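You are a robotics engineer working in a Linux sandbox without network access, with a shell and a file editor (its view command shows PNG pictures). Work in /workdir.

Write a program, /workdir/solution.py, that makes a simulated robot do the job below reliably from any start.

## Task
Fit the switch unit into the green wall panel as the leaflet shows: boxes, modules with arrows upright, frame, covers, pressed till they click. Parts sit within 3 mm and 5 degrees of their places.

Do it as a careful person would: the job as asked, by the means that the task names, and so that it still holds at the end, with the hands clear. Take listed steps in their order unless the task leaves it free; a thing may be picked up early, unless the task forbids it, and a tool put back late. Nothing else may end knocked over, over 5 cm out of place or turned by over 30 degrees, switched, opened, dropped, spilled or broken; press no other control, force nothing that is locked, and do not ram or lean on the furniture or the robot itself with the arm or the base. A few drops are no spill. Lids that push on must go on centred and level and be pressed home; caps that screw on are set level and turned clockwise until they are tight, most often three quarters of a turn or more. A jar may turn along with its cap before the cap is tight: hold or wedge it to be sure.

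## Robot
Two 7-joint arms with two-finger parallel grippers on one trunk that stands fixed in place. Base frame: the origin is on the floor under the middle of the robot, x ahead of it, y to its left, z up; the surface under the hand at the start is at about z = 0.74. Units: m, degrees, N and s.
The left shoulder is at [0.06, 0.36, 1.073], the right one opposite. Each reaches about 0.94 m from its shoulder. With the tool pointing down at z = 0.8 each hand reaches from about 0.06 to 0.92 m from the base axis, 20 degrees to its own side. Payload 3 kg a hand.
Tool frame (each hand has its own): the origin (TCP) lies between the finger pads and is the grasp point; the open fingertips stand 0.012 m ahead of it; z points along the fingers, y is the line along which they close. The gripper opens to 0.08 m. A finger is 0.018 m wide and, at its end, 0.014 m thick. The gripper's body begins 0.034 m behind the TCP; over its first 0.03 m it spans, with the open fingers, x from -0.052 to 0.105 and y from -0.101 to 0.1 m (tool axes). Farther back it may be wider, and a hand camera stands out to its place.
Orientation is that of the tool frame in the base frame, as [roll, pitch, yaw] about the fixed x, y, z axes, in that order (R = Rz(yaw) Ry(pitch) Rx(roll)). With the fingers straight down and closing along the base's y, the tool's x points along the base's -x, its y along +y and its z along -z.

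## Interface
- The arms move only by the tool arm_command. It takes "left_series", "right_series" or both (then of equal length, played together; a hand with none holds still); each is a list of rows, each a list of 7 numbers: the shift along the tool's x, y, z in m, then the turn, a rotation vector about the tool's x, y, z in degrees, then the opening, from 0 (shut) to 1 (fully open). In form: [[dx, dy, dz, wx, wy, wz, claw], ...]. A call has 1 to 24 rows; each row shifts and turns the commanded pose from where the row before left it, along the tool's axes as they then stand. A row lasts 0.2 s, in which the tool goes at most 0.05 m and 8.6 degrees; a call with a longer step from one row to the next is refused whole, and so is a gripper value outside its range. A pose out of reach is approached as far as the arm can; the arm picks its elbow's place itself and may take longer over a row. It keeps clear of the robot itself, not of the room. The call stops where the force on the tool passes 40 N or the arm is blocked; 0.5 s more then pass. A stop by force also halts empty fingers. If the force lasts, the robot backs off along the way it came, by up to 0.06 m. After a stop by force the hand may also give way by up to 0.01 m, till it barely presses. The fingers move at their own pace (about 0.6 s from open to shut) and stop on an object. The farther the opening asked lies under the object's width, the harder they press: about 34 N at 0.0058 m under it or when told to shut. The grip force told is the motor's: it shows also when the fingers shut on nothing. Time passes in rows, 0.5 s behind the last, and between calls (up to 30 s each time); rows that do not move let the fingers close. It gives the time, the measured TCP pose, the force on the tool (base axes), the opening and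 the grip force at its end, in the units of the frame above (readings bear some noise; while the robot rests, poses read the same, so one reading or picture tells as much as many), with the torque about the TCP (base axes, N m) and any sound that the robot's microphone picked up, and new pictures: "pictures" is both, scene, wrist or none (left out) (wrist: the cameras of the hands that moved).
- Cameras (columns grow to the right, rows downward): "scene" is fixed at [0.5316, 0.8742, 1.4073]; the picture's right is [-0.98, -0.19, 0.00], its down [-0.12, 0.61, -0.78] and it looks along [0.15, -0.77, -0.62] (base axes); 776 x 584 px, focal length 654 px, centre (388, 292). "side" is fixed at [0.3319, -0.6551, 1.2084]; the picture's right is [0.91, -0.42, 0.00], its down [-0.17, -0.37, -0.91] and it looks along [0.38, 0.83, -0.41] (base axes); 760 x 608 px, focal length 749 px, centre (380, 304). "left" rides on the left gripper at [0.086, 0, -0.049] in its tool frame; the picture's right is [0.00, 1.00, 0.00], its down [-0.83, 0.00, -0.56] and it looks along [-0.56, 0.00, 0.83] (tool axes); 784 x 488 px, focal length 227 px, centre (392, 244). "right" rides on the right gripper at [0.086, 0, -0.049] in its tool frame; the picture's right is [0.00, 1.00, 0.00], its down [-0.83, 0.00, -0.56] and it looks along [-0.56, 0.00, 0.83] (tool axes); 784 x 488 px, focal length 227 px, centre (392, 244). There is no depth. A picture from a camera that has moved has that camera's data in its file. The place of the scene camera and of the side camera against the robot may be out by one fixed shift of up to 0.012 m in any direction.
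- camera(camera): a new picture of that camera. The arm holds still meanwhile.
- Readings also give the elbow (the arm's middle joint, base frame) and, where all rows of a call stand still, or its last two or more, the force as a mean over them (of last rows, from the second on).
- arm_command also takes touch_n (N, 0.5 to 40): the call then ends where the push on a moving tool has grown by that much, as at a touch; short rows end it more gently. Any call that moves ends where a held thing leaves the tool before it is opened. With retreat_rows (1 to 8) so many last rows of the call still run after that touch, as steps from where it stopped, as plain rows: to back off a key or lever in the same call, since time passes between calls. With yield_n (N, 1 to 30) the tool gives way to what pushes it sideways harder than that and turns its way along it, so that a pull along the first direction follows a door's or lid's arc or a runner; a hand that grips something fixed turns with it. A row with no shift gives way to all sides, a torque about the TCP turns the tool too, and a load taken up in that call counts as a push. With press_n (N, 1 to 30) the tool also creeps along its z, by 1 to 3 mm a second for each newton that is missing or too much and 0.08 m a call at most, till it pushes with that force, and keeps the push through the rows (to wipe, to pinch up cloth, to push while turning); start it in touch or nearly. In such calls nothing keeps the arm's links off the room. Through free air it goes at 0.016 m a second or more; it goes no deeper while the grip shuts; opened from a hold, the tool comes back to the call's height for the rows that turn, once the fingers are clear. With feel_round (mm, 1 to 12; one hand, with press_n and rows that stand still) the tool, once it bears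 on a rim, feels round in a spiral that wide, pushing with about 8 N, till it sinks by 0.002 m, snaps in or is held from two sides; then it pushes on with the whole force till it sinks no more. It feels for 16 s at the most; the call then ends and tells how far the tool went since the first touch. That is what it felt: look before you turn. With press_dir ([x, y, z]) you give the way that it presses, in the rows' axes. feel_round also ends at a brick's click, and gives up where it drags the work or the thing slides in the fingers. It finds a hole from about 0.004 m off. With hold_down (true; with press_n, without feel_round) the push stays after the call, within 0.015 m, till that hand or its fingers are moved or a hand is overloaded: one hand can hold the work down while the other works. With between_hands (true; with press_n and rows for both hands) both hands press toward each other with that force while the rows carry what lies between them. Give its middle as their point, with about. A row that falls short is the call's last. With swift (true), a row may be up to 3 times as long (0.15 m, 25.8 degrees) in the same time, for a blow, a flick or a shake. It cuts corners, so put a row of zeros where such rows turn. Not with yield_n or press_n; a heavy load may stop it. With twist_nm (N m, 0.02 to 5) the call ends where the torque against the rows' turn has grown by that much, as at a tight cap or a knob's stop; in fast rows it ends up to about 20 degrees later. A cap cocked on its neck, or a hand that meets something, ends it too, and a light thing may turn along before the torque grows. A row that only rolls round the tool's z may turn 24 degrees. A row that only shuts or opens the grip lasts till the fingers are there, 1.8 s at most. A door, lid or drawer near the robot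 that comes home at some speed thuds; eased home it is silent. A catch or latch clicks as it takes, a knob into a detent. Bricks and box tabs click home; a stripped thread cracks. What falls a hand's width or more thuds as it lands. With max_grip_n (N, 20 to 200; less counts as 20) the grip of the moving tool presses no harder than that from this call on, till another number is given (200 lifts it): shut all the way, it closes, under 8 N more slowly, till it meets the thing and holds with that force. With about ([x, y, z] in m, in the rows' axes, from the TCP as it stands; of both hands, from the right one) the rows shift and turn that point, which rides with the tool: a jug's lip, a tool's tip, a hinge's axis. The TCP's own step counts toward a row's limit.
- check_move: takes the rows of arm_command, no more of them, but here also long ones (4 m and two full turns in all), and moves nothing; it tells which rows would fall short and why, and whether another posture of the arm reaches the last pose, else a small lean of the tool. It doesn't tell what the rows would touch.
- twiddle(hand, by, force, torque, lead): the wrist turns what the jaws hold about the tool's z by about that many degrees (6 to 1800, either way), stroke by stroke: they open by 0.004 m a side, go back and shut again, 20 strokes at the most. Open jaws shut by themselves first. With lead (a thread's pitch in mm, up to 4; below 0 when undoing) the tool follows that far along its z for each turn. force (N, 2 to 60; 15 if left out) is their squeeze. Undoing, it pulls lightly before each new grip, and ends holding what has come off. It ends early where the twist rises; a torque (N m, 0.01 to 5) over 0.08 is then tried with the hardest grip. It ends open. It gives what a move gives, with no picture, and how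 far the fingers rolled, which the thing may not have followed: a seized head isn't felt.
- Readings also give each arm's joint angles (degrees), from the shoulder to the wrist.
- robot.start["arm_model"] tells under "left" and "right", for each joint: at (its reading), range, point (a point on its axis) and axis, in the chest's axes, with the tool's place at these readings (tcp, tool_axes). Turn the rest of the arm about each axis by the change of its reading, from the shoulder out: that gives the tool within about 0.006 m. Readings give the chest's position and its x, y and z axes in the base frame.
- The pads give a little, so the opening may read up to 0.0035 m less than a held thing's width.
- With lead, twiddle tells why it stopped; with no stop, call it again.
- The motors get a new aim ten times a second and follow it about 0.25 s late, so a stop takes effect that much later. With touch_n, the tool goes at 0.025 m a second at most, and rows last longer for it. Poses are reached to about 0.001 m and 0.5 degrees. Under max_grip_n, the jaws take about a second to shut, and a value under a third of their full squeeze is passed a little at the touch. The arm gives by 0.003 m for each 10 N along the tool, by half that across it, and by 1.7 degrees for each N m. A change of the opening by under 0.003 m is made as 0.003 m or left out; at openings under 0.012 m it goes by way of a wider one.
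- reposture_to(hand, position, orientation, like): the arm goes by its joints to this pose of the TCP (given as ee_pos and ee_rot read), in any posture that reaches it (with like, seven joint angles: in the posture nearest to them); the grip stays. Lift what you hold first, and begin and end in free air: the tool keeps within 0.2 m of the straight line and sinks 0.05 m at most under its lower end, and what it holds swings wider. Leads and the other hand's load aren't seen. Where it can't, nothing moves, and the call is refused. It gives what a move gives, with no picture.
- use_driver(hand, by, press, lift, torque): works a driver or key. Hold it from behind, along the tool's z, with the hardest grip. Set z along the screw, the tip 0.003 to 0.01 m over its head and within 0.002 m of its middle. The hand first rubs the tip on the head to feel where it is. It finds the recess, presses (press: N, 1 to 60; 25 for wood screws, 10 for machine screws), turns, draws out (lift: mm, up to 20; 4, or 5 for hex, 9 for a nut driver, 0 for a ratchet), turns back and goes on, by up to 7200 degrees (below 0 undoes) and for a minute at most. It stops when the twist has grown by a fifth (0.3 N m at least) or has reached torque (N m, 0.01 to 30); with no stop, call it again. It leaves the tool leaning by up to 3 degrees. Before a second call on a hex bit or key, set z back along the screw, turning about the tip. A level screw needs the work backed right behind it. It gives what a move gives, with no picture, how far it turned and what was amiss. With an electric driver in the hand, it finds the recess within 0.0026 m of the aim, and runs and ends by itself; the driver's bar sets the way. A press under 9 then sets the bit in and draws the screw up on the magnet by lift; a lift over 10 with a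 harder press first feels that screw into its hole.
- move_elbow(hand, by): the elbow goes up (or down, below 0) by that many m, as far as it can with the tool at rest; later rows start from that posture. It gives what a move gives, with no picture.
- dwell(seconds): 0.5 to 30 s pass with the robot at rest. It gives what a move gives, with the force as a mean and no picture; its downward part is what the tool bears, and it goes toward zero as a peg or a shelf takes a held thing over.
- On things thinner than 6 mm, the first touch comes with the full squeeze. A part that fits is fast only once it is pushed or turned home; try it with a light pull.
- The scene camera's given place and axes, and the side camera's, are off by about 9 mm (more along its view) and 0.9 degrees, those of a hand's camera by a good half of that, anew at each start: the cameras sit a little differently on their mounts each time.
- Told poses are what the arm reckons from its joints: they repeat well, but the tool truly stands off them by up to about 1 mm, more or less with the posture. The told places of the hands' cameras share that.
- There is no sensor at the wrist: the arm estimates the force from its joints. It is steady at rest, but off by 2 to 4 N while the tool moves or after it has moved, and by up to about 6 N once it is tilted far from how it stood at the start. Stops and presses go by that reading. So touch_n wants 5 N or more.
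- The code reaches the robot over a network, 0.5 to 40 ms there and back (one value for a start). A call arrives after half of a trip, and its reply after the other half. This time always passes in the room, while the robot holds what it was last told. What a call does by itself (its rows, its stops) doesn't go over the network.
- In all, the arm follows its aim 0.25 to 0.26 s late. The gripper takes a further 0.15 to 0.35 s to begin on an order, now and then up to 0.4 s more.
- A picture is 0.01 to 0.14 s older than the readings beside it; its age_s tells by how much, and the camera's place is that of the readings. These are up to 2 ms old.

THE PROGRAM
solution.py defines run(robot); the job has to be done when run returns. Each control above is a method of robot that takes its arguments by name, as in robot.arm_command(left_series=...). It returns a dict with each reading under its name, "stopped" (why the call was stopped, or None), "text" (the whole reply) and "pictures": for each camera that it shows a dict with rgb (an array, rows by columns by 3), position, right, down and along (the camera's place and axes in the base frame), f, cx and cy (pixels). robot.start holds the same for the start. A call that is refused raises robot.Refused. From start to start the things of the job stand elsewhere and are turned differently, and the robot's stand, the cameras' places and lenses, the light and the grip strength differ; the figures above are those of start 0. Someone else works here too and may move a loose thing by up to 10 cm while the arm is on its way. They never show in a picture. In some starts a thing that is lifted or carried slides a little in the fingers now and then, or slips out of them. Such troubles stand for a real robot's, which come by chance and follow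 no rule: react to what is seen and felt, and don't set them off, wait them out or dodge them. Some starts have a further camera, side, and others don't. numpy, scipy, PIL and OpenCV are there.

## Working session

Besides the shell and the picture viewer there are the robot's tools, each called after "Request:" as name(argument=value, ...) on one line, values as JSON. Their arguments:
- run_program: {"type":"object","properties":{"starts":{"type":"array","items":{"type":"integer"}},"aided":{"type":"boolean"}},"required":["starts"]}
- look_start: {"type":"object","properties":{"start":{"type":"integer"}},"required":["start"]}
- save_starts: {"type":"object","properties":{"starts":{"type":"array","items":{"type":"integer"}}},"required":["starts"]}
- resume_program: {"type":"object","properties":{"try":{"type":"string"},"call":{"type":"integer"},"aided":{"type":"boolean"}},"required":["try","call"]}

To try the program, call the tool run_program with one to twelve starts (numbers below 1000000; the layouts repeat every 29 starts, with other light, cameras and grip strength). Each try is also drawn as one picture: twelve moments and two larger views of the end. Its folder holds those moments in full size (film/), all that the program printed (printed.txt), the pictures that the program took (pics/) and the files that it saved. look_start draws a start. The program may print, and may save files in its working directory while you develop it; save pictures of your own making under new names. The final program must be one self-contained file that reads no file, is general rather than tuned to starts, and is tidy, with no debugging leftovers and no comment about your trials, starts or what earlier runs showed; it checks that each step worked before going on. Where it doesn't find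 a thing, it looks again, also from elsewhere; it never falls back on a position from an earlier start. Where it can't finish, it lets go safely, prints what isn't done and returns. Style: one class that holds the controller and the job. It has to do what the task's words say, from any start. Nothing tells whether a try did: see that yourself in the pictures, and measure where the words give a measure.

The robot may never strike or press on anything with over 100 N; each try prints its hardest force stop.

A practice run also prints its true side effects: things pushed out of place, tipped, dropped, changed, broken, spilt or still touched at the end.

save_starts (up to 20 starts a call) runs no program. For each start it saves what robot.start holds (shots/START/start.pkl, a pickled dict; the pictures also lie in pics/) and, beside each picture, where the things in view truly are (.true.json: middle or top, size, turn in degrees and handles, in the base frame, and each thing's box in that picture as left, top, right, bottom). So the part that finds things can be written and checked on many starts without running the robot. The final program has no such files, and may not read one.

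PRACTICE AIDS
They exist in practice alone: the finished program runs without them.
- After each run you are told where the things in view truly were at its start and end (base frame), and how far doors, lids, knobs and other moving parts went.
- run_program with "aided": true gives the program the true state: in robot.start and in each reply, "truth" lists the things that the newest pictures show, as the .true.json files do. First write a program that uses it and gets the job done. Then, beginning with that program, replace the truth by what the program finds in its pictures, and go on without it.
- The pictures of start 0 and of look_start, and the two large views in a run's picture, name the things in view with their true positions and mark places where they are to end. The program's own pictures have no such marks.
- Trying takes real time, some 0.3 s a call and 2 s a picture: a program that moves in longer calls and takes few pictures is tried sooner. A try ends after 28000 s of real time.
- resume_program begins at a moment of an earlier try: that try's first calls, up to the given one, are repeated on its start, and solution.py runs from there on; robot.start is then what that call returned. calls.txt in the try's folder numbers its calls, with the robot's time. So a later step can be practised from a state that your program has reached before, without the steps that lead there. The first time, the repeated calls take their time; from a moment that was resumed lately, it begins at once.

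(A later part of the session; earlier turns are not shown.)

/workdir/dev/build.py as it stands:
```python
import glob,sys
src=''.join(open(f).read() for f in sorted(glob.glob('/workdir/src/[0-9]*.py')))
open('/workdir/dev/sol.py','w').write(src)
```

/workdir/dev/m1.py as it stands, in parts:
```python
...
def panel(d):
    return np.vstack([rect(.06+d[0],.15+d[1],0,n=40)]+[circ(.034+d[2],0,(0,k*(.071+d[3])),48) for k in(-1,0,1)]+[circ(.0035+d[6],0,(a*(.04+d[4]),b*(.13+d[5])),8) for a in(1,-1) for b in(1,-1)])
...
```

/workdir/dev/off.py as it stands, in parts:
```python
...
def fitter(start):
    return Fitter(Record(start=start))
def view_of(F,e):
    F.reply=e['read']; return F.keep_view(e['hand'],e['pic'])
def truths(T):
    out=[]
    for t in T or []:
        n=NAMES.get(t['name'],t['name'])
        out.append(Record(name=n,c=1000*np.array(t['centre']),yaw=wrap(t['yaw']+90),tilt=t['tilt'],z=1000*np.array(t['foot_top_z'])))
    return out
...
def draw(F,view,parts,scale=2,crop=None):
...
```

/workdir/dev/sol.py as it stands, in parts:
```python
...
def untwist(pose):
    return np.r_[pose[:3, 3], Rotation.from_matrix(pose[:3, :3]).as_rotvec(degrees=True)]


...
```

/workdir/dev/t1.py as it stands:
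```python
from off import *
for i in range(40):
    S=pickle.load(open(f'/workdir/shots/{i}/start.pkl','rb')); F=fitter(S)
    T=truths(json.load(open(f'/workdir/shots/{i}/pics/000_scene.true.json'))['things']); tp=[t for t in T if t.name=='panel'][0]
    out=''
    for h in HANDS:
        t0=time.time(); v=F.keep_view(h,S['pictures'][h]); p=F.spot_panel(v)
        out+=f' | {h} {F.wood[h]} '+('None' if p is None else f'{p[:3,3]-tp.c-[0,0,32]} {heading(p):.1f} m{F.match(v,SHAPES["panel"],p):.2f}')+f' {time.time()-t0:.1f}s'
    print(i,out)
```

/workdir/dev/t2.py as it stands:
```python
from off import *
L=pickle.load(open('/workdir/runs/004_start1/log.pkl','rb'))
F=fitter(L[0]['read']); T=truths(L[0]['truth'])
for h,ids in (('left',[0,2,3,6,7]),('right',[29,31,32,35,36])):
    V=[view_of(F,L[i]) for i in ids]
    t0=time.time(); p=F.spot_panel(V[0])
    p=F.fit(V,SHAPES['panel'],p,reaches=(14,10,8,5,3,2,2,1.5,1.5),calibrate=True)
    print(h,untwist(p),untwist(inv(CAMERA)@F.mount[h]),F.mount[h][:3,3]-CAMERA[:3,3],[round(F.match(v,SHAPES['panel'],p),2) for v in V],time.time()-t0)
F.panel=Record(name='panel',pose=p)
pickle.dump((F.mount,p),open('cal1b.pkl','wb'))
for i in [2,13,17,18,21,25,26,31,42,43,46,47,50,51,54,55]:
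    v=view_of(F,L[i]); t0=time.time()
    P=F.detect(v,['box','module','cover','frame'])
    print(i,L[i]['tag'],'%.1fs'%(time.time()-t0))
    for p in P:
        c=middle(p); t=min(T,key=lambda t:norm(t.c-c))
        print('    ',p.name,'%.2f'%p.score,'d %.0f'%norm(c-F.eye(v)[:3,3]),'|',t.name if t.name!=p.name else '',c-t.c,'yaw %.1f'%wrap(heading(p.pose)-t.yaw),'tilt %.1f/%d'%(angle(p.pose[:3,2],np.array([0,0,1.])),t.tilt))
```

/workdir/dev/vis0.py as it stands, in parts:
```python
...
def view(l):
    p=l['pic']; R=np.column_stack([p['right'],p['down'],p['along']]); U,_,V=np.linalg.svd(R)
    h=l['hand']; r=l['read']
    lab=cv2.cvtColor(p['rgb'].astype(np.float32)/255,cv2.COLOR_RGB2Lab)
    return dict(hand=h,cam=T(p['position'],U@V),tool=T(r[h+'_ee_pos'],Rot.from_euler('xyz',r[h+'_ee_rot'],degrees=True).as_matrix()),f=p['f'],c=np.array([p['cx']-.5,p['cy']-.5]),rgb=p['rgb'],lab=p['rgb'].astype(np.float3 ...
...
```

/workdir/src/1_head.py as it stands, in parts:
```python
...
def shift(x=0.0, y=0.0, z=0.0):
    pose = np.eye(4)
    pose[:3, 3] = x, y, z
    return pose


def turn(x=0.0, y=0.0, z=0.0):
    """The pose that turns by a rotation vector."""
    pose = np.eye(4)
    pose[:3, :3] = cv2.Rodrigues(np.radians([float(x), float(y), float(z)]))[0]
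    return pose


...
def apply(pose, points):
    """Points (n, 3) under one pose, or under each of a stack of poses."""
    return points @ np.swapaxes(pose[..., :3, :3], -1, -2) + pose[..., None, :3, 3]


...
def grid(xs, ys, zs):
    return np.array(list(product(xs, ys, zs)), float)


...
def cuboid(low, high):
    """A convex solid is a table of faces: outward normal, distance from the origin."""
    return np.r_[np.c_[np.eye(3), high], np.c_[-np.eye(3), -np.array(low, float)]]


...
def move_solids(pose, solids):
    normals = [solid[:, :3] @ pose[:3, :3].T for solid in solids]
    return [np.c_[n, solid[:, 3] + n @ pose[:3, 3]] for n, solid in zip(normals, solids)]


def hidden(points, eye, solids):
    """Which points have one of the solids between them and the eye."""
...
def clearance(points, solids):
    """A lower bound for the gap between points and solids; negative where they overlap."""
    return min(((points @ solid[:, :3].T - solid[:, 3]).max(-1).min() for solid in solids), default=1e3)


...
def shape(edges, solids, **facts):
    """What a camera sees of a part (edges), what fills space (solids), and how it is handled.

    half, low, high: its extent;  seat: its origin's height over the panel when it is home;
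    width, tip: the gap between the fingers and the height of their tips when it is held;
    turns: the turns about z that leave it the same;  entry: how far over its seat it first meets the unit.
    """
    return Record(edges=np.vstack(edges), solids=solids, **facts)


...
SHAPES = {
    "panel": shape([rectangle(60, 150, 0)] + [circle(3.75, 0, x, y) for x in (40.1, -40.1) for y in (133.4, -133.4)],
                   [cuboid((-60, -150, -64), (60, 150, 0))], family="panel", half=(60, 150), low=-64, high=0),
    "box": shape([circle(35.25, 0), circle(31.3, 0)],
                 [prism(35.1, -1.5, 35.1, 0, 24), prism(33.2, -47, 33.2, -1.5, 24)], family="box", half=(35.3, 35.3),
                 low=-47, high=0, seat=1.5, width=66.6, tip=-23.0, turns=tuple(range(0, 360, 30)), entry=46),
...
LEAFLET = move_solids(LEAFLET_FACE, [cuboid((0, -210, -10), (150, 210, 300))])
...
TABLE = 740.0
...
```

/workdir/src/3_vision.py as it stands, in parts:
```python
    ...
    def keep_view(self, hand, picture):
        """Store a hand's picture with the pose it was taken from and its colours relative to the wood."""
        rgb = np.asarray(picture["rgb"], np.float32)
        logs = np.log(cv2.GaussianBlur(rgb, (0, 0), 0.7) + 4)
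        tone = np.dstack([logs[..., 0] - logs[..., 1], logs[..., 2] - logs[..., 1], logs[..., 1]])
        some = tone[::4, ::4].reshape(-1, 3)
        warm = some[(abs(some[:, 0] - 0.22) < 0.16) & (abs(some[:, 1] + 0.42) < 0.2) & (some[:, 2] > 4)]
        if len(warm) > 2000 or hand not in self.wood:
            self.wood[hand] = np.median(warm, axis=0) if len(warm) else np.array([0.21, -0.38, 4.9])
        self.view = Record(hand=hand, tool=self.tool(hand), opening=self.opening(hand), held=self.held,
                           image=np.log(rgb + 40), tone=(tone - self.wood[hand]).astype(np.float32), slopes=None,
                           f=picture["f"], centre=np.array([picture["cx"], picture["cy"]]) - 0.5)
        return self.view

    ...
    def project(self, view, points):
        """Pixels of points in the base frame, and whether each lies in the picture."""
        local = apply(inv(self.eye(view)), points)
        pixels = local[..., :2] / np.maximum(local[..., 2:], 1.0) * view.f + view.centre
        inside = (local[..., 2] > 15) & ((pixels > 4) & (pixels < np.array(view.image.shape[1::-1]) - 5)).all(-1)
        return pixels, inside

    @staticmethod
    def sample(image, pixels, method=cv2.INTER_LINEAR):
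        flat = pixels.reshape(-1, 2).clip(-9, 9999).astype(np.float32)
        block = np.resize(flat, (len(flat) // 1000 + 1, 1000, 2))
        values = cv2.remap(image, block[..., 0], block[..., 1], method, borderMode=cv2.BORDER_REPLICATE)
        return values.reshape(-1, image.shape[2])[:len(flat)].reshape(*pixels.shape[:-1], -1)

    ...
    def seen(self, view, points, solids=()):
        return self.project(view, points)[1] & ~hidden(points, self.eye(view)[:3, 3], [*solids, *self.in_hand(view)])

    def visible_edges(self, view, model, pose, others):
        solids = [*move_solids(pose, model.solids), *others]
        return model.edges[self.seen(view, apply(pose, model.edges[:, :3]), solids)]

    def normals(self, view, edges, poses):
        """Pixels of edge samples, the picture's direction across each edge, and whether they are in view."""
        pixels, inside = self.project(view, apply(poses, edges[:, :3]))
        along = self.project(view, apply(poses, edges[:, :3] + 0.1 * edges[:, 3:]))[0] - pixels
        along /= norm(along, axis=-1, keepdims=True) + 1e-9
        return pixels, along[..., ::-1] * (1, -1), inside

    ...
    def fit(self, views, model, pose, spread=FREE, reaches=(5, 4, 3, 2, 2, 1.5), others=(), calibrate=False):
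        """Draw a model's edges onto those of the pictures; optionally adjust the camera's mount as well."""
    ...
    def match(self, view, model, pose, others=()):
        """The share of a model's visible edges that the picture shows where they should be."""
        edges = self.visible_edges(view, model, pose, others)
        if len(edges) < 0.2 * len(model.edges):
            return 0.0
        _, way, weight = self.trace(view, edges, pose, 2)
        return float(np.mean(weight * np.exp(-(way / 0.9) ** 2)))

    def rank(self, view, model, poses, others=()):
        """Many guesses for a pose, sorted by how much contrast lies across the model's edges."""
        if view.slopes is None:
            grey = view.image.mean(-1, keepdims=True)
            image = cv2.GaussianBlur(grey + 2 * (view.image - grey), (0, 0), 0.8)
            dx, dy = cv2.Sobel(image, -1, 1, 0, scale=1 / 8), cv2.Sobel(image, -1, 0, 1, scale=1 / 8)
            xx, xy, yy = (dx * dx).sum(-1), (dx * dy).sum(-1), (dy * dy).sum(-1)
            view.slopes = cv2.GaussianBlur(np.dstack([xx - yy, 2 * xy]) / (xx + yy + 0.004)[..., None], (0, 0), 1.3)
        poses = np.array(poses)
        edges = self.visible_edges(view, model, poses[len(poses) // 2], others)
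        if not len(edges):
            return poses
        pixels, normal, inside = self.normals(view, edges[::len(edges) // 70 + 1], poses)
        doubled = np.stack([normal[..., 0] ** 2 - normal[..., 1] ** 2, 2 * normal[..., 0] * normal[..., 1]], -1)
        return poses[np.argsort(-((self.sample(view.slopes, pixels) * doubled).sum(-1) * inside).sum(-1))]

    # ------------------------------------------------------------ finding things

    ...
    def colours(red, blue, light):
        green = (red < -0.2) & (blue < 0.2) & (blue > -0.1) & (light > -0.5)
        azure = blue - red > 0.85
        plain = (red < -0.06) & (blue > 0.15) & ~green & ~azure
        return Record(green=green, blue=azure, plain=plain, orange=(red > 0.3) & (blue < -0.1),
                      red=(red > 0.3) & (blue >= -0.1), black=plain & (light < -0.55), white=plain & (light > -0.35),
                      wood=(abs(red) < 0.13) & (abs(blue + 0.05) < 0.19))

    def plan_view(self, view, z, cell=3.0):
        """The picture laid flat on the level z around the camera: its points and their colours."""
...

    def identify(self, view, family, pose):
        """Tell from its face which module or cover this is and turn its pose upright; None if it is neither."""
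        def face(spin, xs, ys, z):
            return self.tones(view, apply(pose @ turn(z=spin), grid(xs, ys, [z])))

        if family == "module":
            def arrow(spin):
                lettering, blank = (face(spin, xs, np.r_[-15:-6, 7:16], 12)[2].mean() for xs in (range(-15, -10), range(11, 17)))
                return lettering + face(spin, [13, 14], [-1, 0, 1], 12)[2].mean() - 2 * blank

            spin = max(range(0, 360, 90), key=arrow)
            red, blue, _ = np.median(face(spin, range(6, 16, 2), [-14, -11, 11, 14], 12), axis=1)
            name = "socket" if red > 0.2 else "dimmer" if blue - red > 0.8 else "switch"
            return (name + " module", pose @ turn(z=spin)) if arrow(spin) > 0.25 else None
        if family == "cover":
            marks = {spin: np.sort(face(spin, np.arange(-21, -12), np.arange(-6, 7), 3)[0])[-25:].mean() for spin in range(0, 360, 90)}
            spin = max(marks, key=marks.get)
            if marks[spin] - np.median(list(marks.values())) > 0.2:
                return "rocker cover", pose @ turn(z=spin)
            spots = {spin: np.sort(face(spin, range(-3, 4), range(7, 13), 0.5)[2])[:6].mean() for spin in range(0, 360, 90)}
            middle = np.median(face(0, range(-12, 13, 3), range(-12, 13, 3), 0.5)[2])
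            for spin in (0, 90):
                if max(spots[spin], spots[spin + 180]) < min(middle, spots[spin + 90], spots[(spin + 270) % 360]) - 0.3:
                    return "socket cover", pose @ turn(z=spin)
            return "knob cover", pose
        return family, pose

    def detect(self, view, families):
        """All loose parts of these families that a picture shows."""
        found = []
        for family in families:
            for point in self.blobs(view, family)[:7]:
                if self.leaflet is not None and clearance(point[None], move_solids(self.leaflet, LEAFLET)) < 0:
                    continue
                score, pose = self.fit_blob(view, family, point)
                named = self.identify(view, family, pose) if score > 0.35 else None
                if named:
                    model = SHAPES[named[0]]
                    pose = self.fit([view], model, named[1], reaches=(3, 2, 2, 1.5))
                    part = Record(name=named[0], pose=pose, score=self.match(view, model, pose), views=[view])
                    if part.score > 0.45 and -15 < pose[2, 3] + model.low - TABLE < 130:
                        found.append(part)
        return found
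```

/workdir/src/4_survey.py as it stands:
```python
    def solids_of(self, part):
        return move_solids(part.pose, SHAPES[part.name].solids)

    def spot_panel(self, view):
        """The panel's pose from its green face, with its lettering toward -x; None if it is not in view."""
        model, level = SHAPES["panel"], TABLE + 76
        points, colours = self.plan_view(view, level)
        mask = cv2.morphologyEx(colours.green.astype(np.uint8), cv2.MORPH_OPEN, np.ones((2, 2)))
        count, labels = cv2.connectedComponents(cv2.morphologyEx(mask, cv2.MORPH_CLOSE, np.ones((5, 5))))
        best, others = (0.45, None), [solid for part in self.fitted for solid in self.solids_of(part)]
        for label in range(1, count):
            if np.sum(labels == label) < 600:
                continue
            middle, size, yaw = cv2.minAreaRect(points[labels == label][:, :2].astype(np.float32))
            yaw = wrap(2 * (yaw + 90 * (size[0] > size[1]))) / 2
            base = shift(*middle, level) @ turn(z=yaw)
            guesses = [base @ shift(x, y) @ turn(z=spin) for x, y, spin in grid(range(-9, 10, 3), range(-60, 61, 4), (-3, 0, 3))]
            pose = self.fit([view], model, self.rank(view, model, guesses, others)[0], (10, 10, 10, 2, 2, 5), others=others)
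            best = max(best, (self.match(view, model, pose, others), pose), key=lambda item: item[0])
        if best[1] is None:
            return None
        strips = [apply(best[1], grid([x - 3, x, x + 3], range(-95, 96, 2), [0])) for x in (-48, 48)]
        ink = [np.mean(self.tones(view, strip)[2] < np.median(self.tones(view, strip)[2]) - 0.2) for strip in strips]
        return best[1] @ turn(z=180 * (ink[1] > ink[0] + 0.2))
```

View /workdir/view/a.png

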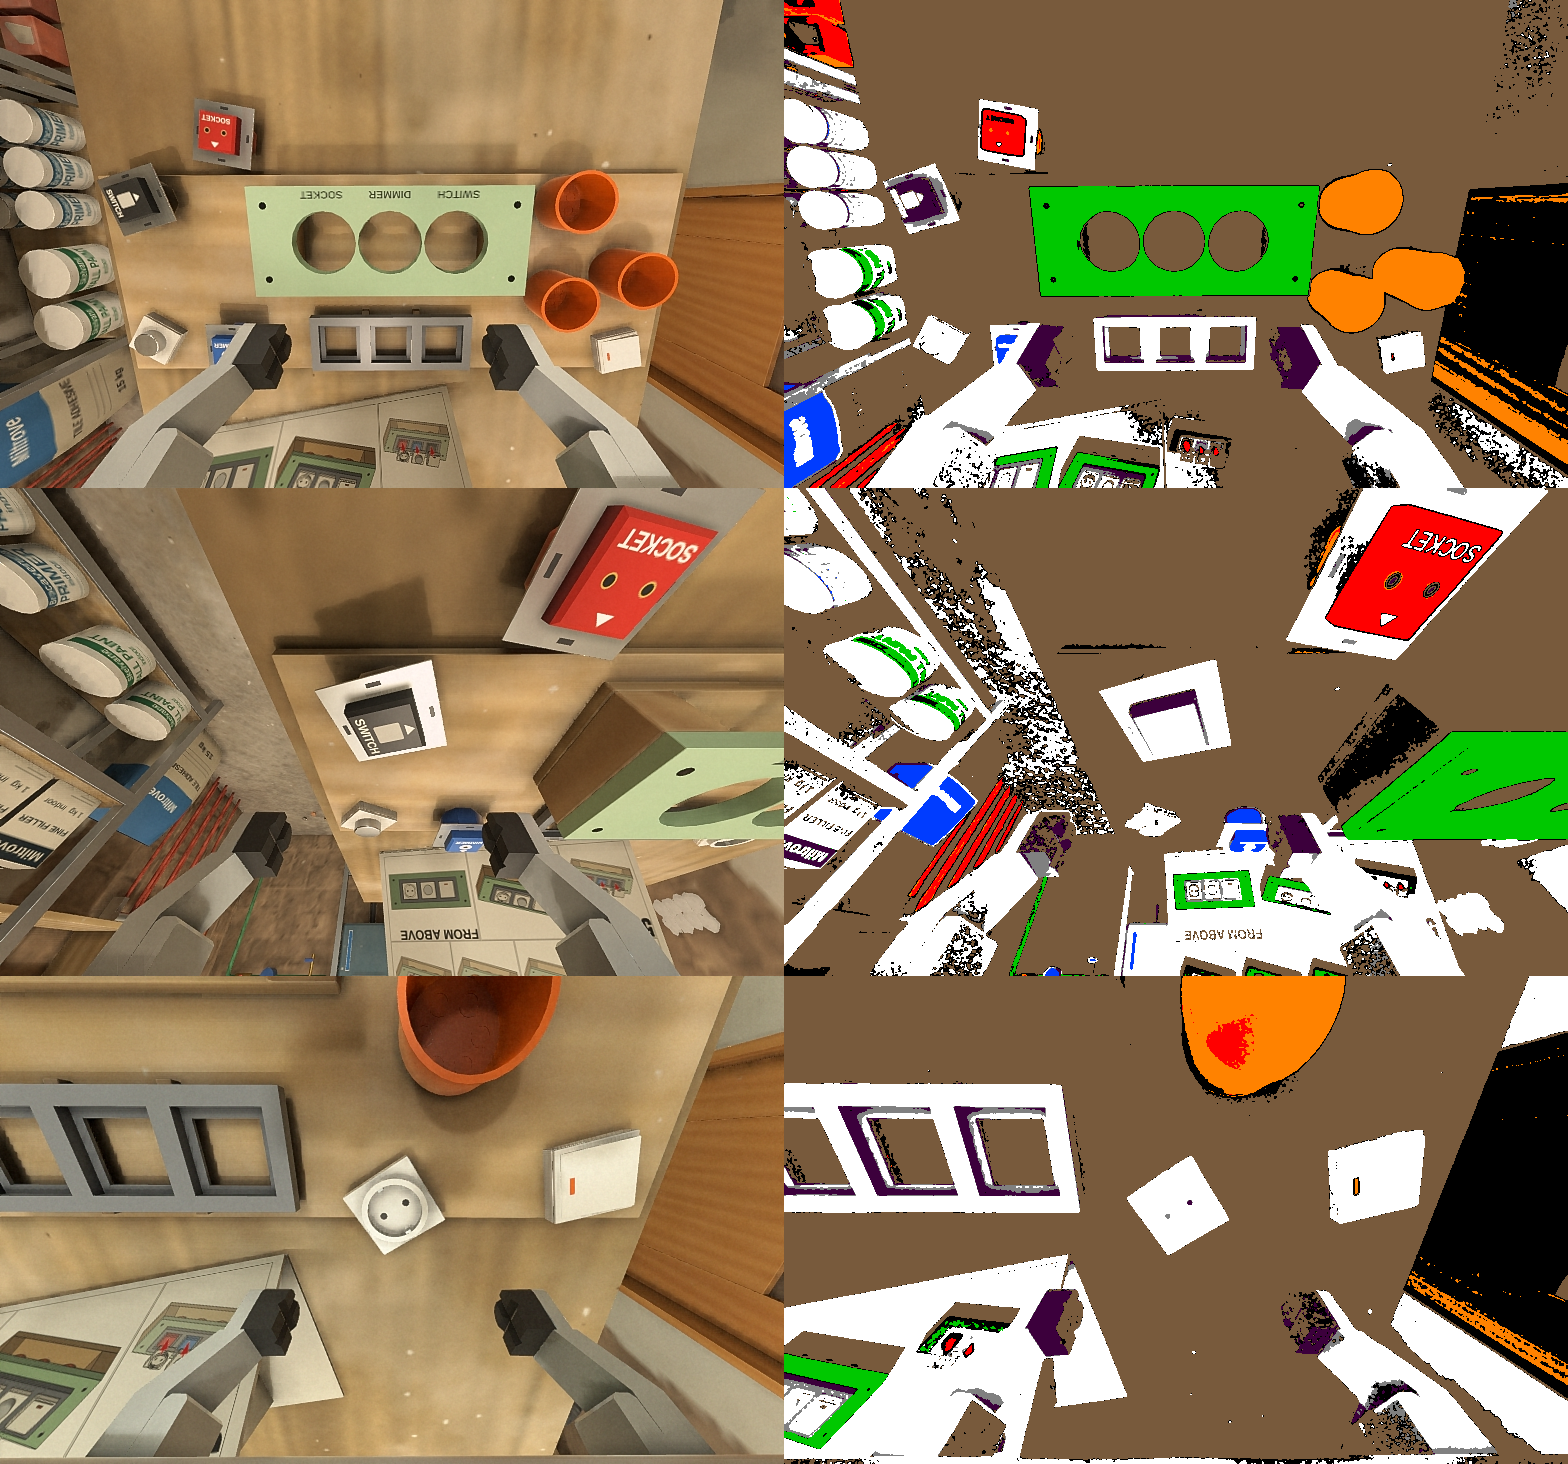

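```bash
cd /workdir && python3 - <<'EOF'
p='src/3_vision.py'; s=open(p).read()
a=s.index('    def rank('); b=s.index('    # ------------------------------------------------------------ finding things')
s=s[:a]+'''    def maps(self, view):
        """A picture's edge directions (as doubled angles), and the patches that have each family's colours."""
        if view.maps is None:
            grey = view.image.mean(-1, keepdims=True)
            image = cv2.GaussianBlur(grey + 2 * (view.image - grey), (0, 0), 0.8)
            dx, dy = cv2.Sobel(image, -1, 1, 0, scale=1 / 8), cv2.Sobel(image, -1, 0, 1, scale=1 / 8)
            xx, xy, yy = (dx * dx).sum(-1), (dx * dy).sum(-1), (dy * dy).sum(-1)
            view.maps = {"edges": cv2.GaussianBlur(np.dstack([xx - yy, 2 * xy]) / (xx + yy + 0.004)[..., None], (0, 0), 1.3)}
            red, blue, light = np.moveaxis(view.tone, -1, 0)
            green = (red < -0.2) & (blue < 0.2) & (blue > -0.1) & (light > -0.5)
            azure, scarlet = blue - red > 0.85, (red > 0.3) & (blue > -0.15)
            plain = (red < -0.06) & (blue > 0.15) & ~green & ~azure
            masks = {"panel": green, "box": red > 0.3, "module": plain | azure | scarlet, "frame": plain, "cover": plain}
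            for family, mask in masks.items():
                view.maps[family] = cv2.GaussianBlur(mask.astype(np.float32), (0, 0), 0.8)[..., None]
        return view.maps

    def fill(self, view, model, poses, others=()):
        """For poses close together: the share of a part's colour within its outline, and just outside it."""
        middle = poses[len(poses) // 2]
        points, eye = apply(middle, model.field), self.eye(view)[:3, 3]
        shown = self.seen(view, points, others)
        within = hidden(1.6 * points - 0.6 * eye, eye, move_solids(middle, model.solids))[shown]
        values = self.sample(self.maps(view)[model.family], self.project(view, apply(poses, model.field[shown]))[0])[..., 0]
        return values @ within / max(within.sum(), 1), values @ ~within / max((~within).sum(), 1)

    def search(self, view, model, guesses, offsets, others=()):
        """The likeliest of some guessed poses, each tried at many offsets."""
        best = (-np.inf, guesses[0])
        for guess in guesses:
            edges = self.visible_edges(view, model, guess, others)
            if len(edges):
                poses = np.repeat(guess[None], len(offsets), axis=0)
                poses[:, :3, 3] += offsets @ guess[:3, :3].T
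                pixels, normal, inside = self.normals(view, edges[::len(edges) // 60 + 1], poses)
                doubled = np.stack([normal[..., 0] ** 2 - normal[..., 1] ** 2, 2 * normal[..., 0] * normal[..., 1]], -1)
                contrast = ((self.sample(self.maps(view)["edges"], pixels) * doubled).sum(-1) * inside).mean(-1)
                within, outside = self.fill(view, model, poses, others)
                merit = contrast + within - 0.5 * outside
                best = max(best, (merit.max(), poses[merit.argmax()]), key=lambda item: item[0])
        return best[1]

    def score(self, view, model, pose, others=()):
        within, outside = self.fill(view, model, pose[None], others)
        return self.match(view, model, pose, others) * within[0] ** 2 * (1 - 0.6 * outside[0])

'''+s[b:]
a=s.index('    @staticmethod\n    def colours'); b=s.index('    def identify(')
s=s[:a]+'''    def plan_view(self, view, family, z):
        """A family's colour mask laid flat on the level z around the camera, with the point of each cell."""
        x, y, height = self.eye(view)[:3, 3]
        radius = 1.7 * (height - z)
        span = np.arange(-radius, radius, CELL)
        points = np.dstack([*np.meshgrid(x + span, y + span, indexing="ij"), np.full((len(span),) * 2, z)])
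        shown = self.seen(view, points.reshape(-1, 3)).reshape(points.shape[:2])
        shown &= norm(points[..., :2] - (x, y), axis=-1) < radius
        return points, self.sample(self.maps(view)[family], self.project(view, points)[0])[..., 0] * shown

    def blobs(self, view, family):
        """Points on the sight lines to patches that have the colour and size of a family of parts."""
        points, mask = self.plan_view(view, family, TABLE + 35)
        inner, outer = (cv2.GaussianBlur(mask, (0, 0), SHAPES[family].half[0] / CELL * share) for share in (0.6, 1.4))
        response = inner - outer
        peaks = (response == cv2.dilate(response, np.ones((9, 9)))) & (response > 0.1)
        return points[peaks][np.argsort(-response[peaks])]

    def fit_blob(self, view, family, point):
        """The best pose of a part of the family near a sight line, and its score: first lying flat, then tilted."""
        model, eye = SHAPES[family], self.eye(view)[:3, 3]
        spins = {"box": [0], "frame": range(0, 180, 10)}.get(family, range(0, 90, 10))
        offsets = grid(range(-16, 17, 4), range(-80, 81, 5) if family == "frame" else range(-16, 17, 4), [0])
        floors = [TABLE + 12, TABLE]
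        if clearance(point[None], self.solids_of(self.panel)) < 70:
            floors.append(self.panel.pose[2, 3] + 6)
        tilts = [] if family == "frame" else [(19 * np.cos(t), 19 * np.sin(t)) for t in np.radians(range(0, 360, 60))]
        best = (0.0, None)
        for tilt, floor in [*product([(0, 0)], floors), *product(tilts, [TABLE + 8])]:
            if best[0] > 0.75 or any(tilt) and best[0] < 0.2:
                break
            middle = eye + (point - eye) * (floor - 0.7 * model.low - eye[2]) / (point[2] - eye[2])
            guesses = [shift(*middle[:2], floor - model.low) @ turn(*tilt) @ turn(z=spin) for spin in spins]
            pose = self.fit([view], model, self.search(view, model, guesses, offsets), (10, 10, 10, 12, 12, 20))
            best = max(best, (self.score(view, model, pose), pose), key=lambda item: item[0])
        return best

'''+s[b:]
a=s.index('    def detect(')
s=s[:a]+'''    def detect(self, view, families, near=None):
        """The loose parts of these families that a picture shows, best first; optionally only those near a point."""
        found, fixed = [], self.fixed_solids()
        for family in families:
            for point in self.blobs(view, family)[:9]:
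                if hidden(point[None], self.eye(view)[:3, 3], fixed)[0] and clearance(point[None], self.solids_of(self.panel)) > 70:
                    continue
                if near is not None and norm((point - near)[:2]) > 170:
                    continue
                score, pose = self.fit_blob(view, family, point)
                named = self.identify(view, family, pose) if score > 0.3 else None
                if named:
                    model = SHAPES[named[0]]
                    pose = self.fit([view], model, named[1], reaches=(3, 2, 2, 1.5))
                    part = Record(name=named[0], pose=pose, score=self.score(view, model, pose), views=[view])
                    if part.score > 0.4 and -10 < pose[2, 3] + model.low - TABLE < 130:
                        found.append(part)
        kept = []
        for part in sorted(found, key=lambda part: -part.score):
            if not any(self.overlap(view, part, other) for other in kept):
                kept.append(part)
        return kept

    def overlap(self, view, part, other):
        """Whether two findings claim the same patch of a picture."""
        eye, model = self.eye(view)[:3, 3], SHAPES[other.name]
        bounds = move_solids(other.pose, [cuboid((-model.half[0], -model.half[1], -9), (*model.half, 0))])
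        return hidden(2 * part.pose[None, :3, 3] - eye, eye, bounds)[0] or clearance(part.pose[None, :3, 3], bounds) < 12
'''
s=s.replace('slopes=None','maps=None')
s=s.replace('''    def sample(image, pixels, method=cv2.INTER_LINEAR):
        flat = pixels.reshape(-1, 2).clip(-9, 9999).astype(np.float32)
        block = np.resize(flat, (len(flat) // 1000 + 1, 1000, 2))
        values = cv2.remap(image, block[..., 0], block[..., 1], method, borderMode=cv2.BORDER_REPLICATE)
        return values.reshape(-1, image.shape[2])[:len(flat)].reshape(*pixels.shape[:-1], -1)''','''    def sample(image, pixels, method=cv2.INTER_LINEAR):
        flat = pixels.reshape(-1, 2).clip(-9, 9999).astype(np.float32)
        block = np.resize(flat, (len(flat) // 1000 + 1, 1000, 2))
        values = cv2.remap(image, block, None, method, borderMode=cv2.BORDER_REPLICATE)
        return values.reshape(-1, image.shape[2])[:len(flat)].reshape(*pixels.shape[:-1], image.shape[2])''')
open(p,'w').write(s)
p='src/1_head.py'; s=open(p).read()
s=s.replace('''    return Record(edges=np.vstack(edges), solids=solids, **facts)''','''    xs, ys = (np.linspace(-half - 8, half + 8, int(half / 3.5) + 4) for half in facts["half"])
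    return Record(edges=np.vstack(edges), solids=solids, field=grid(xs, ys, [0]), **facts)''')
s+='CELL = 3.0                  # of a picture laid flat\n'
open(p,'w').write(s)
p='src/4_survey.py'; s=open(p).read()
s=s.replace('''        points, colours = self.plan_view(view, level)
        mask = cv2.morphologyEx(colours.green.astype(np.uint8), cv2.MORPH_OPEN, np.ones((2, 2)))''','''        points, green = self.plan_view(view, "panel", level)
        mask = cv2.morphologyEx((green > 0.5).astype(np.uint8), cv2.MORPH_OPEN, np.ones((2, 2)))''')
s=s.replace('''            base = shift(*middle, level) @ turn(z=yaw)
            guesses = [base @ shift(x, y) @ turn(z=spin) for x, y, spin in grid(range(-9, 10, 3), range(-60, 61, 4), (-3, 0, 3))]
            pose = self.fit([view], model, self.rank(view, model, guesses, others)[0], (10, 10, 10, 2, 2, 5), others=others)
''','''            guesses = [shift(*middle, level + z) @ turn(z=yaw + spin) for z, spin in product((-7, 0, 7), (-3, 0, 3))]
            pose = self.search(view, model, guesses, grid(range(-9, 10, 3), range(-60, 61, 4), [0]), others)
            pose = self.fit([view], model, pose, (10, 10, 10, 2, 2, 5), others=others)
''')
s=s.replace('''    def spot_panel''','''    def fixed_solids(self):
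        """The panel with what is fitted to it, and the leaflet."""
        solids = [solid for part in [self.panel, *self.fitted] for solid in self.solids_of(part)]
        return solids + (move_solids(self.leaflet, LEAFLET) if self.leaflet is not None else [])

    def spot_panel''')
open(p,'w').write(s)
EOF
cd dev && python3 t2.py && python3 t1.py | awk '{print}' | cut -c1-170 | head -40
```

```text
left [549.9   -0.35 816.38   0.05   0.22   0.08] [-3.49  5.58  8.37 -0.2   0.58 -0.3 ] [-9.32 -3.49  3.78] [0.95, 0.97, 0.97, 0.93, 0.95] 0.28601765632629395
right [549.96  -0.38 815.92   0.04  -0.08  -0.16] [ 2.35  0.48  6.43 -0.07 -0.22  0.1 ] [-4.01  2.35  5.04] [0.96, 0.96, 0.94, 0.91, 0.93] 0.26572442054748535
2 panel 6.9s
     box 0.91 d 375 |  [-0.28  0.24  0.31] yaw 0.0 tilt 0.1/0
     box 0.90 d 428 |  [-0.8   0.22  0.92] yaw -0.0 tilt 0.1/0
     box 0.82 d 358 |  [-0.62 -0.29  1.14] yaw -27.0 tilt 0.1/0
     frame 0.79 d 345 |  [-0.23 -0.14  0.64] yaw 0.2 tilt 0.3/0
     switch module 0.66 d 414 |  [ 0.28 -1.36 -0.29] yaw 0.2 tilt 0.5/0
     knob cover 0.65 d 477 |  [ 0.76 -1.49 -1.06] yaw -0.3 tilt 0.9/0
     socket module 0.56 d 367 |  [-0.6  -1.88 -0.9 ] yaw -0.2 tilt 0.2/0
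13 frame 4.6s
     frame 0.90 d 166 |  [-0.15 -0.73  0.67] yaw 0.2 tilt 0.1/0
     dimmer module 0.75 d 262 |  [ 0.7  -1.97 -0.7 ] yaw -0.0 tilt 0.8/0
     socket cover 0.50 d 261 |  [-0.43 -0.64  1.32] yaw -0.0 tilt 0.0/0
17 socketc 5.7s
     box 0.86 d 166 |  [ 0.08 -0.55  0.87] yaw -0.0 tilt 0.2/0
     frame 0.81 d 241 |  [ 0.25 -0.95 -0.07] yaw 0.1 tilt 0.2/0
     socket cover 0.77 d 170 |  [ 0.17 -0.49  0.86] yaw 0.0 tilt 0.6/0
     rocker cover 0.69 d 220 |  [ 0.4  -0.13 -0.21] yaw -0.6 tilt 1.0/0
     knob cover 0.66 d 270 | socket cover [149.91 -94.63   3.87] yaw -21.2 tilt 34.4/0
     knob cover 0.42 d 332 | rocker cover [146.47  85.53  -2.95] yaw -39.7 tilt 27.7/0
18 socketc 3.9s
     socket cover 0.81 d 149 |  [ 0.3  -0.44  0.9 ] yaw 0.1 tilt 0.4/0
21 rocker 3.9s
     box 0.94 d 186 |  [ 0.13 -0.93  0.53] yaw -0.0 tilt 0.2/0
     rocker cover 0.65 d 171 |  [ 0.21 -0.76  0.36] yaw 0.1 tilt 2.4/0
     knob cover 0.49 d 296 | box [ 52.19 223.6  -20.29] yaw 15.9 tilt 17.4/0
     frame 0.44 d 360 |  [ 1.26  0.67 -2.5 ] yaw 0.6 tilt 2.1/0
     knob cover 0.42 d 230 | socket cover [ 4.7  -7.78  1.74] yaw -2.2 tilt 11.1/0
25 box 1.1s
     box 0.94 d 185 |  [ 0.26 -0.51  0.4 ] yaw 0.0 tilt 0.2/0
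     box 0.93 d 206 |  [ 0.31 -0.58  0.46] yaw -27.0 tilt 0.1/0
     knob cover 0.68 d 322 | rocker cover [18.25 -2.63  0.28] yaw -95.2 tilt 48.1/0
26 box 1.0s
     box 0.85 d 163 |  [ 0.29 -0.53  0.52] yaw -0.0 tilt 0.0/0
     box 0.60 d 189 |  [ 2.78 -4.22 -2.69] yaw -27.0 tilt 3.5/0
     rocker cover 0.54 d 340 |  [ 26.74  -1.46 -12.9 ] yaw -2.6 tilt 4.8/0
31 panel 7.9s
     box 0.93 d 356 |  [0.45 0.01 0.05] yaw -27.0 tilt 0.1/0
     box 0.89 d 423 |  [ 76.18 -15.84   0.26] yaw 0.0 tilt 0.1/0
     box 0.78 d 374 |  [ 0.51 -0.56  0.17] yaw 0.0 tilt 0.2/0
     frame 0.74 d 348 |  [-0.18 -0.91  0.21] yaw -0.1 tilt 0.2/0
     switch module 0.57 d 419 |  [-1.25 -1.58 -1.06] yaw -0.1 tilt 0.4/0
     socket module 0.50 d 371 |  [-1.53 -1.4  -1.71] yaw -0.3 tilt 0.1/0
     knob cover 0.44 d 567 | switch module [ -97.96 -162.9   -18.13] yaw -27.7 tilt 25.0/0
42 socket 2.7s
     switch module 0.84 d 194 |  [-0.07 -1.16 -0.48] yaw -0.4 tilt 0.8/0
     socket module 0.65 d 145 |  [ 0.2  -0.32 -0.98] yaw -0.3 tilt 0.1/0
43 socket 1.6s
     socket module 0.62 d 161 |  [ 1.17 -0.48 -0.89] yaw -0.1 tilt 0.3/0
46 switch 5.0s
     switch module 0.84 d 143 |  [ 0.23 -0.52 -1.06] yaw -0.1 tilt 0.1/0
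     socket module 0.77 d 193 |  [-0.14  0.42 -0.6 ] yaw -0.3 tilt 0.2/0
47 switch 2.8s
     switch module 0.79 d 159 |  [ 0.71 -0.41 -0.72] yaw 0.1 tilt 0.5/0
     socket cover 0.42 d 220 | switch module [ -89.71 -174.94   -7.36] yaw -113.4 tilt 23.1/0
     socket module 0.41 d 170 |  [ 0.17 -0.57 -1.11] yaw -0.6 tilt 3.3/0
50 dimmer 5.3s
     dimmer module 0.88 d 142 |  [ 0.18 -0.62 -0.62] yaw -0.7 tilt 0.2/0
     frame 0.79 d 254 |  [ 0.73 -0.27  0.89] yaw -0.2 tilt 0.2/0
     knob cover 0.61 d 196 |  [-0.16 -1.27 -0.5 ] yaw -0.7 tilt 0.5/0
51 dimmer 3.3s
     dimmer module 0.89 d 159 |  [ 1.11 -0.32 -0.99] yaw -0.4 tilt 0.2/0
     frame 0.77 d 265 |  [ 0.38 -0.16  0.79] yaw -0.1 tilt 0.2/0
54 knob 2.6s
     knob cover 0.86 d 130 |  [-0.23 -0.32 -0.15] yaw -0.5 tilt 0.7/0
     dimmer module 0.68 d 172 |  [ 0.45  0.69 -0.55] yaw -0.5 tilt 0.1/0
55 knob 2.2s
     dimmer module 0.73 d 189 |  [ 1.23  0.82 -0.48] yaw -0.5 tilt 0.2/0
0  | left [ 0.14 -0.32  4.96] [ 0.5  -3.31  2.94] 0.1 m0.98 0.3s | right [ 0.22 -0.36  4.9 ] [ 6.9  -3.87 -9.18] -0.3 m0.95 0.3s
1  | left [ 0.18 -0.35  4.96] [-11.72   1.36   5.31] -0.5 m0.97 0.2s | right [ 0.22 -0.36  4.86] [-4.68 -1.14  6.37] 0.1 m0.99 0.3s
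2  | left [ 0.15 -0.31  4.66] [-3.39 -3.68  0.01] -0.2 m0.93 0.4s | right [ 0.24 -0.36  4.69] [-7.8   2.81 11.21] 0.4 m0.96 0.3s
3  | left [ 0.21 -0.34  4.7 ] [-1.53  2.72  2.28] 0.3 m0.97 0.3s | right [ 0.19 -0.32  4.81] [-3.78 -0.27  4.27] -0.1 m0.91 0.3s
4  | left [ 0.21 -0.36  4.75] [ 6.69 -9.34  5.56] 0.5 m0.95 0.2s | right [ 0.12 -0.32  4.69] [-2.01  8.91  5.98] -0.1 m0.97 0.2s
5  | left [ 0.21 -0.37  4.7 ] [-9.86 -1.46  7.94] 0.1 m0.95 0.2s | right [ 0.18 -0.36  4.73] [ 0.82 -1.44  8.35] 0.2 m0.91 0.4s
6  | left [ 0.21 -0.36  4.65] [-2.65  5.55 -0.85] 1.1 m0.95 0.3s | right [ 0.21 -0.37  4.55] [ 4.73 -2.33  3.71] -0.0 m0.96 0.2s
7  | left [ 0.23 -0.35  4.68] [ 4.36  3.54 -7.09] -0.0 m0.94 0.3s | right [ 0.23 -0.36  4.75] [-2.76  0.25 -0.89] 0.2 m0.96 0.4s
8  | left [ 0.21 -0.36  4.9 ] [-0.47  1.99  5.53] 0.3 m0.95 0.2s | right [ 0.23 -0.36  4.84] [ 8.58 -3.58 -2.32] -0.2 m0.95 0.2s
9  | left [ 0.2  -0.31  4.75] [2.93 2.23 2.82] -0.1 m0.96 0.3s | right [ 0.22 -0.33  4.67] [ 3.37  1.01 -1.6 ] 0.5 m0.96 0.4s
10  | left [ 0.2  -0.35  4.69] [ 1.23 -1.18 -6.18] 0.4 m0.95 0.4s | right [ 0.21 -0.36  4.74] [ -2.33   2.52 -13.5 ] 0.8 m0.95 0.2s
11  | left [ 0.2  -0.35  4.82] [ 2.51 -5.79 -3.23] -0.2 m0.99 0.3s | right [ 0.22 -0.35  4.82] [-0.88 -8.83 -3.9 ] -0.3 m0.95 0.3s
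12  | left [ 0.2  -0.36  4.86] [ 0.85 -0.95 -1.41] 0.3 m0.95 0.3s | right [ 0.21 -0.36  4.71] [ 6.83 -2.78 -8.59] 0.3 m0.94 0.3s
13  | left [ 0.24 -0.34  4.64] [-3.43  2.2  -1.99] -0.5 m0.97 0.2s | right [ 0.25 -0.36  4.71] [ 3.91 -0.01 -8.81] -0.4 m0.96 0.3s
14  | left [ 0.21 -0.36  4.64] [-1.57 -0.23  3.88] -0.3 m0.95 0.3s | right [ 0.22 -0.36  4.73] [3.19 0.95 4.26] -0.2 m0.96 0.2s
15  | left [ 0.23 -0.35  4.8 ] [ 1.4   1.17 -3.72] -0.5 m0.94 0.3s | right [ 0.21 -0.36  4.75] [ 6.11 -7.55 -9.02] 0.3 m0.95 0.3s
16  | left [ 0.18 -0.35  4.81] [ 1.12 -0.48 -4.05] 0.0 m0.95 0.3s | right [ 0.17 -0.35  4.68] [-5.55 -0.94  2.  ] 0.4 m0.97 0.3s
17  | left [ 0.2  -0.34  4.68] [9.8  0.47 2.01] 0.6 m0.97 0.3s | right [ 0.18 -0.33  4.68] [ 1.79 -1.12 -5.96] 0.0 m0.96 0.4s
18  | left [ 0.09 -0.33  4.61] [-8.99 -1.75  2.98] -0.3 m0.97 0.3s | right [ 0.24 -0.36  4.34] [-2.06  9.43 11.65] -0.5 m0.76 0.3s
19  | left [ 0.21 -0.34  4.98] [-3.97 -3.37  3.31] -0.1 m0.98 0.2s | right [ 0.22 -0.35  4.85] [-2.25  0.88 -4.76] -0.6 m0.96 0.3s
20  | left [ 0.18 -0.32  5.01] [-3.36  4.1  11.68] 0.0 m0.94 0.3s | right [ 0.16 -0.31  4.61] [1.27 0.67 7.36] -0.2 m0.95 0.2s
21  | left [ 0.23 -0.35  4.71] [ 2.02 -1.21 -2.83] -0.5 m0.95 0.3s | right [ 0.22 -0.35  4.88] [ 1.   -3.11 -1.89] -0.1 m0.96 0.3s
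22  | left [ 0.26 -0.37  4.69] [-5.26  3.31  4.82] -0.5 m0.93 0.3s | right [ 0.26 -0.39  4.6 ] [ 3.05 -0.76  0.21] 0.1 m0.96 0.3s
23  | left [ 0.18 -0.31  4.81] [ 3.96  1.38 -6.42] -0.0 m0.96 0.5s | right [ 0.19 -0.33  4.71] [-8.2  -5.09  6.45] 0.4 m0.94 0.2s
24  | left [ 0.2  -0.35  4.88] [-4.21 -1.48 11.62] -0.2 m0.97 0.3s | right [ 0.17 -0.35  4.93] [-5.65  4.8   5.58] 0.2 m0.93 0.3s
25  | left [ 0.22 -0.31  4.82] [ 4.99 -0.39 -6.63] 0.1 m0.96 0.3s | right [ 0.25 -0.37  4.6 ] [10.45  1.37 -3.2 ] -0.2 m0.99 0.3s
26  | left [ 0.24 -0.32  4.78] [-0.43  5.63 -3.21] -0.4 m0.95 0.3s | right [ 0.26 -0.37  4.73] None 0.3s
27  | left [ 0.23 -0.35  4.54] [1.79 5.43 6.34] 0.4 m0.91 0.3s | right [ 0.22 -0.34  4.84] [-0.08 -1.36 11.22] 3.2 m0.50 0.3s
28  | left [ 0.24 -0.35  4.81] [ 2.43  2.28 -0.46] 0.1 m0.89 0.3s | right [ 0.25 -0.39  4.73] [-5.21  4.27 -2.7 ] -0.1 m0.96 0.3s
29  | left [ 0.21 -0.35  4.76] [-3.44 -4.44 -6.63] 0.2 m0.97 0.3s | right [ 0.26 -0.37  4.67] [-6.55  7.33  5.25] 0.1 m0.98 0.3s
30  | left [ 0.2  -0.34  4.64] [ 4.4  -1.15 -8.41] 0.5 m0.96 0.3s | right [ 0.21 -0.34  4.73] [-1.57  3.61  1.21] -0.2 m0.97 0.4s
31  | left [ 0.25 -0.35  4.71] [-0.86 -3.37 -7.66] -0.4 m0.96 0.3s | right [ 0.21 -0.35  4.7 ] [-5.56 -1.13  6.07] 0.1 m0.98 0.3s
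32  | left [ 0.2  -0.34  4.86] [-1.14  3.72 -1.4 ] -0.1 m0.97 0.3s | right [ 0.21 -0.35  4.91] [ 3.45 -4.78 -9.82] -0.1 m0.96 0.3s
33  | left [ 0.2  -0.34  4.69] [-3.44 -4.03  1.29] -0.0 m0.85 0.3s | right [ 0.21 -0.37  4.8 ] [ 1.29 -1.98 -5.14] -0.5 m0.96 0.3s
34  | left [ 0.19 -0.36  4.89] [  6.62   6.16 -11.88] 1.0 m0.93 0.3s | right [ 0.19 -0.36  4.62] [-4.84  8.18  1.52] 0.4 m0.93 0.3s
35  | left [ 0.19 -0.32  4.87] [-1.95  4.06 -4.23] -0.4 m0.96 0.3s | right [ 0.19 -0.37  4.68] [-3.99  0.78 -5.99] -0.3 m0.93 0.3s
36  | left [ 0.21 -0.33  4.88] [ 2.05 -5.34 -8.  ] -0.8 m0.94 0.3s | right [ 0.2  -0.33  4.8 ] [-2.32 -2.5  -4.44] 0.0 m0.95 0.3s
37  | left [ 0.17 -0.33  4.83] [ 2.92 -0.47 -0.95] 0.2 m0.95 0.3s | right [ 0.24 -0.37  4.74] [-0.92  2.18 -4.95] 0.0 m0.86 0.3s
38  | left [ 0.22 -0.35  4.79] [ 7.09  3.06 -2.05] -0.0 m0.95 0.3s | right [ 0.21 -0.37  4.68] [-1.55 -4.97 -3.84] 0.3 m0.97 0.3s
39  | left [ 0.22 -0.34  4.82] [ 8.01 -2.28 -5.14] 0.2 m0.96 0.3s | right [ 0.22 -0.35  4.67] [-4.87 -4.54 -1.58] 0.5 m0.94 0.2s
```

```bash
cd /workdir/dev && cat > t4.py <<'EOF'
from off import *
L=pickle.load(open('/workdir/runs/004_start1/log.pkl','rb'))
F=fitter(L[0]['read']); F.mount,p=pickle.load(open('cal1b.pkl','rb')); F.panel=Record(name='panel',pose=p)
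ims=[]
for i,name in [(18,'rocker cover'),(25,'rocker cover'),(21,'socket cover'),(31,'knob cover'),(31,'rocker cover'),(55,'knob cover'),(51,'knob cover'),(43,'socket module')]:
    v=view_of(F,L[i]); t=[t for t in truths(L[i]['truth']) if t.name==name][0]; m=SHAPES[name]; fam=m.family
    B=F.blobs(v,fam); d=norm(B[:,:2]-t.c[:2],axis=1); k=d.argmin()
    sc,pose=F.fit_blob(v,fam,B[k])
    tp=shift(*t.c[:2],t.z[0]-m.low)@turn(z=t.yaw); tp=F.fit([v],m,tp,reaches=(3,2,2,1.5))
    print(i,name,'blob',k,len(B),B[k]-t.c,'score %.2f'%sc,untwist(inv(tp)@pose),'true: match %.2f'%F.match(v,SHAPES[fam],tp),F.match(v,m,tp),F.fill(v,m,tp[None]))
    u=F.project(v,t.c[None])[0][0].astype(int)
    im=draw(F,v,[Record(name=fam,pose=pose)],4); mk=cv2.resize((F.maps(v)[fam]*255).astype(np.uint8),None,fx=4,fy=4)
    c=lambda a:cv2.getRectSubPix(a,(400,400),(float(u[0]*4),float(u[1]*4)))
    ims.append(np.vstack([c(im),cv2.cvtColor(c(mk),cv2.COLOR_GRAY2BGR)]))
cv2.imwrite('/workdir/view/a.png',np.vstack([np.hstack(ims[:4]),np.hstack(ims[4:])]))
EOF
python3 t4.py
```

```text
18 rocker cover blob 0 8 [ -3.88 -14.66  14.  ] score 0.69 [ 15.28 -11.07 -10.46   0.98  -4.62 -91.99] true: match 0.67 0.8414698091467873 (array([0.86]), array([0.04]))
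25 rocker cover blob 0 2 [-28.27  -4.02  14.  ] score 0.69 [ -4.32  -7.72   7.52 -33.37 -43.67 -80.1 ] true: match 0.91 0.8957040235816244 (array([0.51]), array([0.03]))
21 socket cover blob 1 8 [-3.68  8.48 14.  ] score 0.53 [ 0.09 -8.83 -1.47  8.12  3.26 -1.2 ] true: match 0.84 0.8781916812087099 (array([0.78]), array([0.1]))
31 knob cover blob 1 20 [-7.11 13.94 11.  ] score 0.59 [ -6.38 -20.8  -10.58   9.78   4.74  -5.96] true: match 0.85 0.861467335869829 (array([0.79]), array([0.14]))
31 rocker cover blob 0 20 [-10.11 -11.06  14.  ] score 0.54 [ 24.78 -23.77 -18.25  -5.13   2.79 -91.83] true: match 0.62 0.8725262483572032 (array([0.76]), array([0.01]))
55 knob cover blob 0 3 [-7.86  2.3  11.  ] score 0.47 [-0.17 -7.07 -2.52  7.88 -6.34  5.37] true: match 0.92 0.8892884419780175 (array([0.68]), array([0.02]))
51 knob cover blob 0 5 [-5.12 12.24 11.  ] score 0.36 [ -1.75 -28.14 -10.68  17.58   0.1   -1.9 ] true: match 0.80 0.8430187582224934 (array([0.64]), array([0.03]))
43 socket module blob 0 2 [-5.64 -2.05 15.  ] score 0.65 [-0.07 -0.03  0.12  0.02 -0.12 89.99] true: match 0.95 0.9084628385096929 (array([0.85]), array([0.09]))
```

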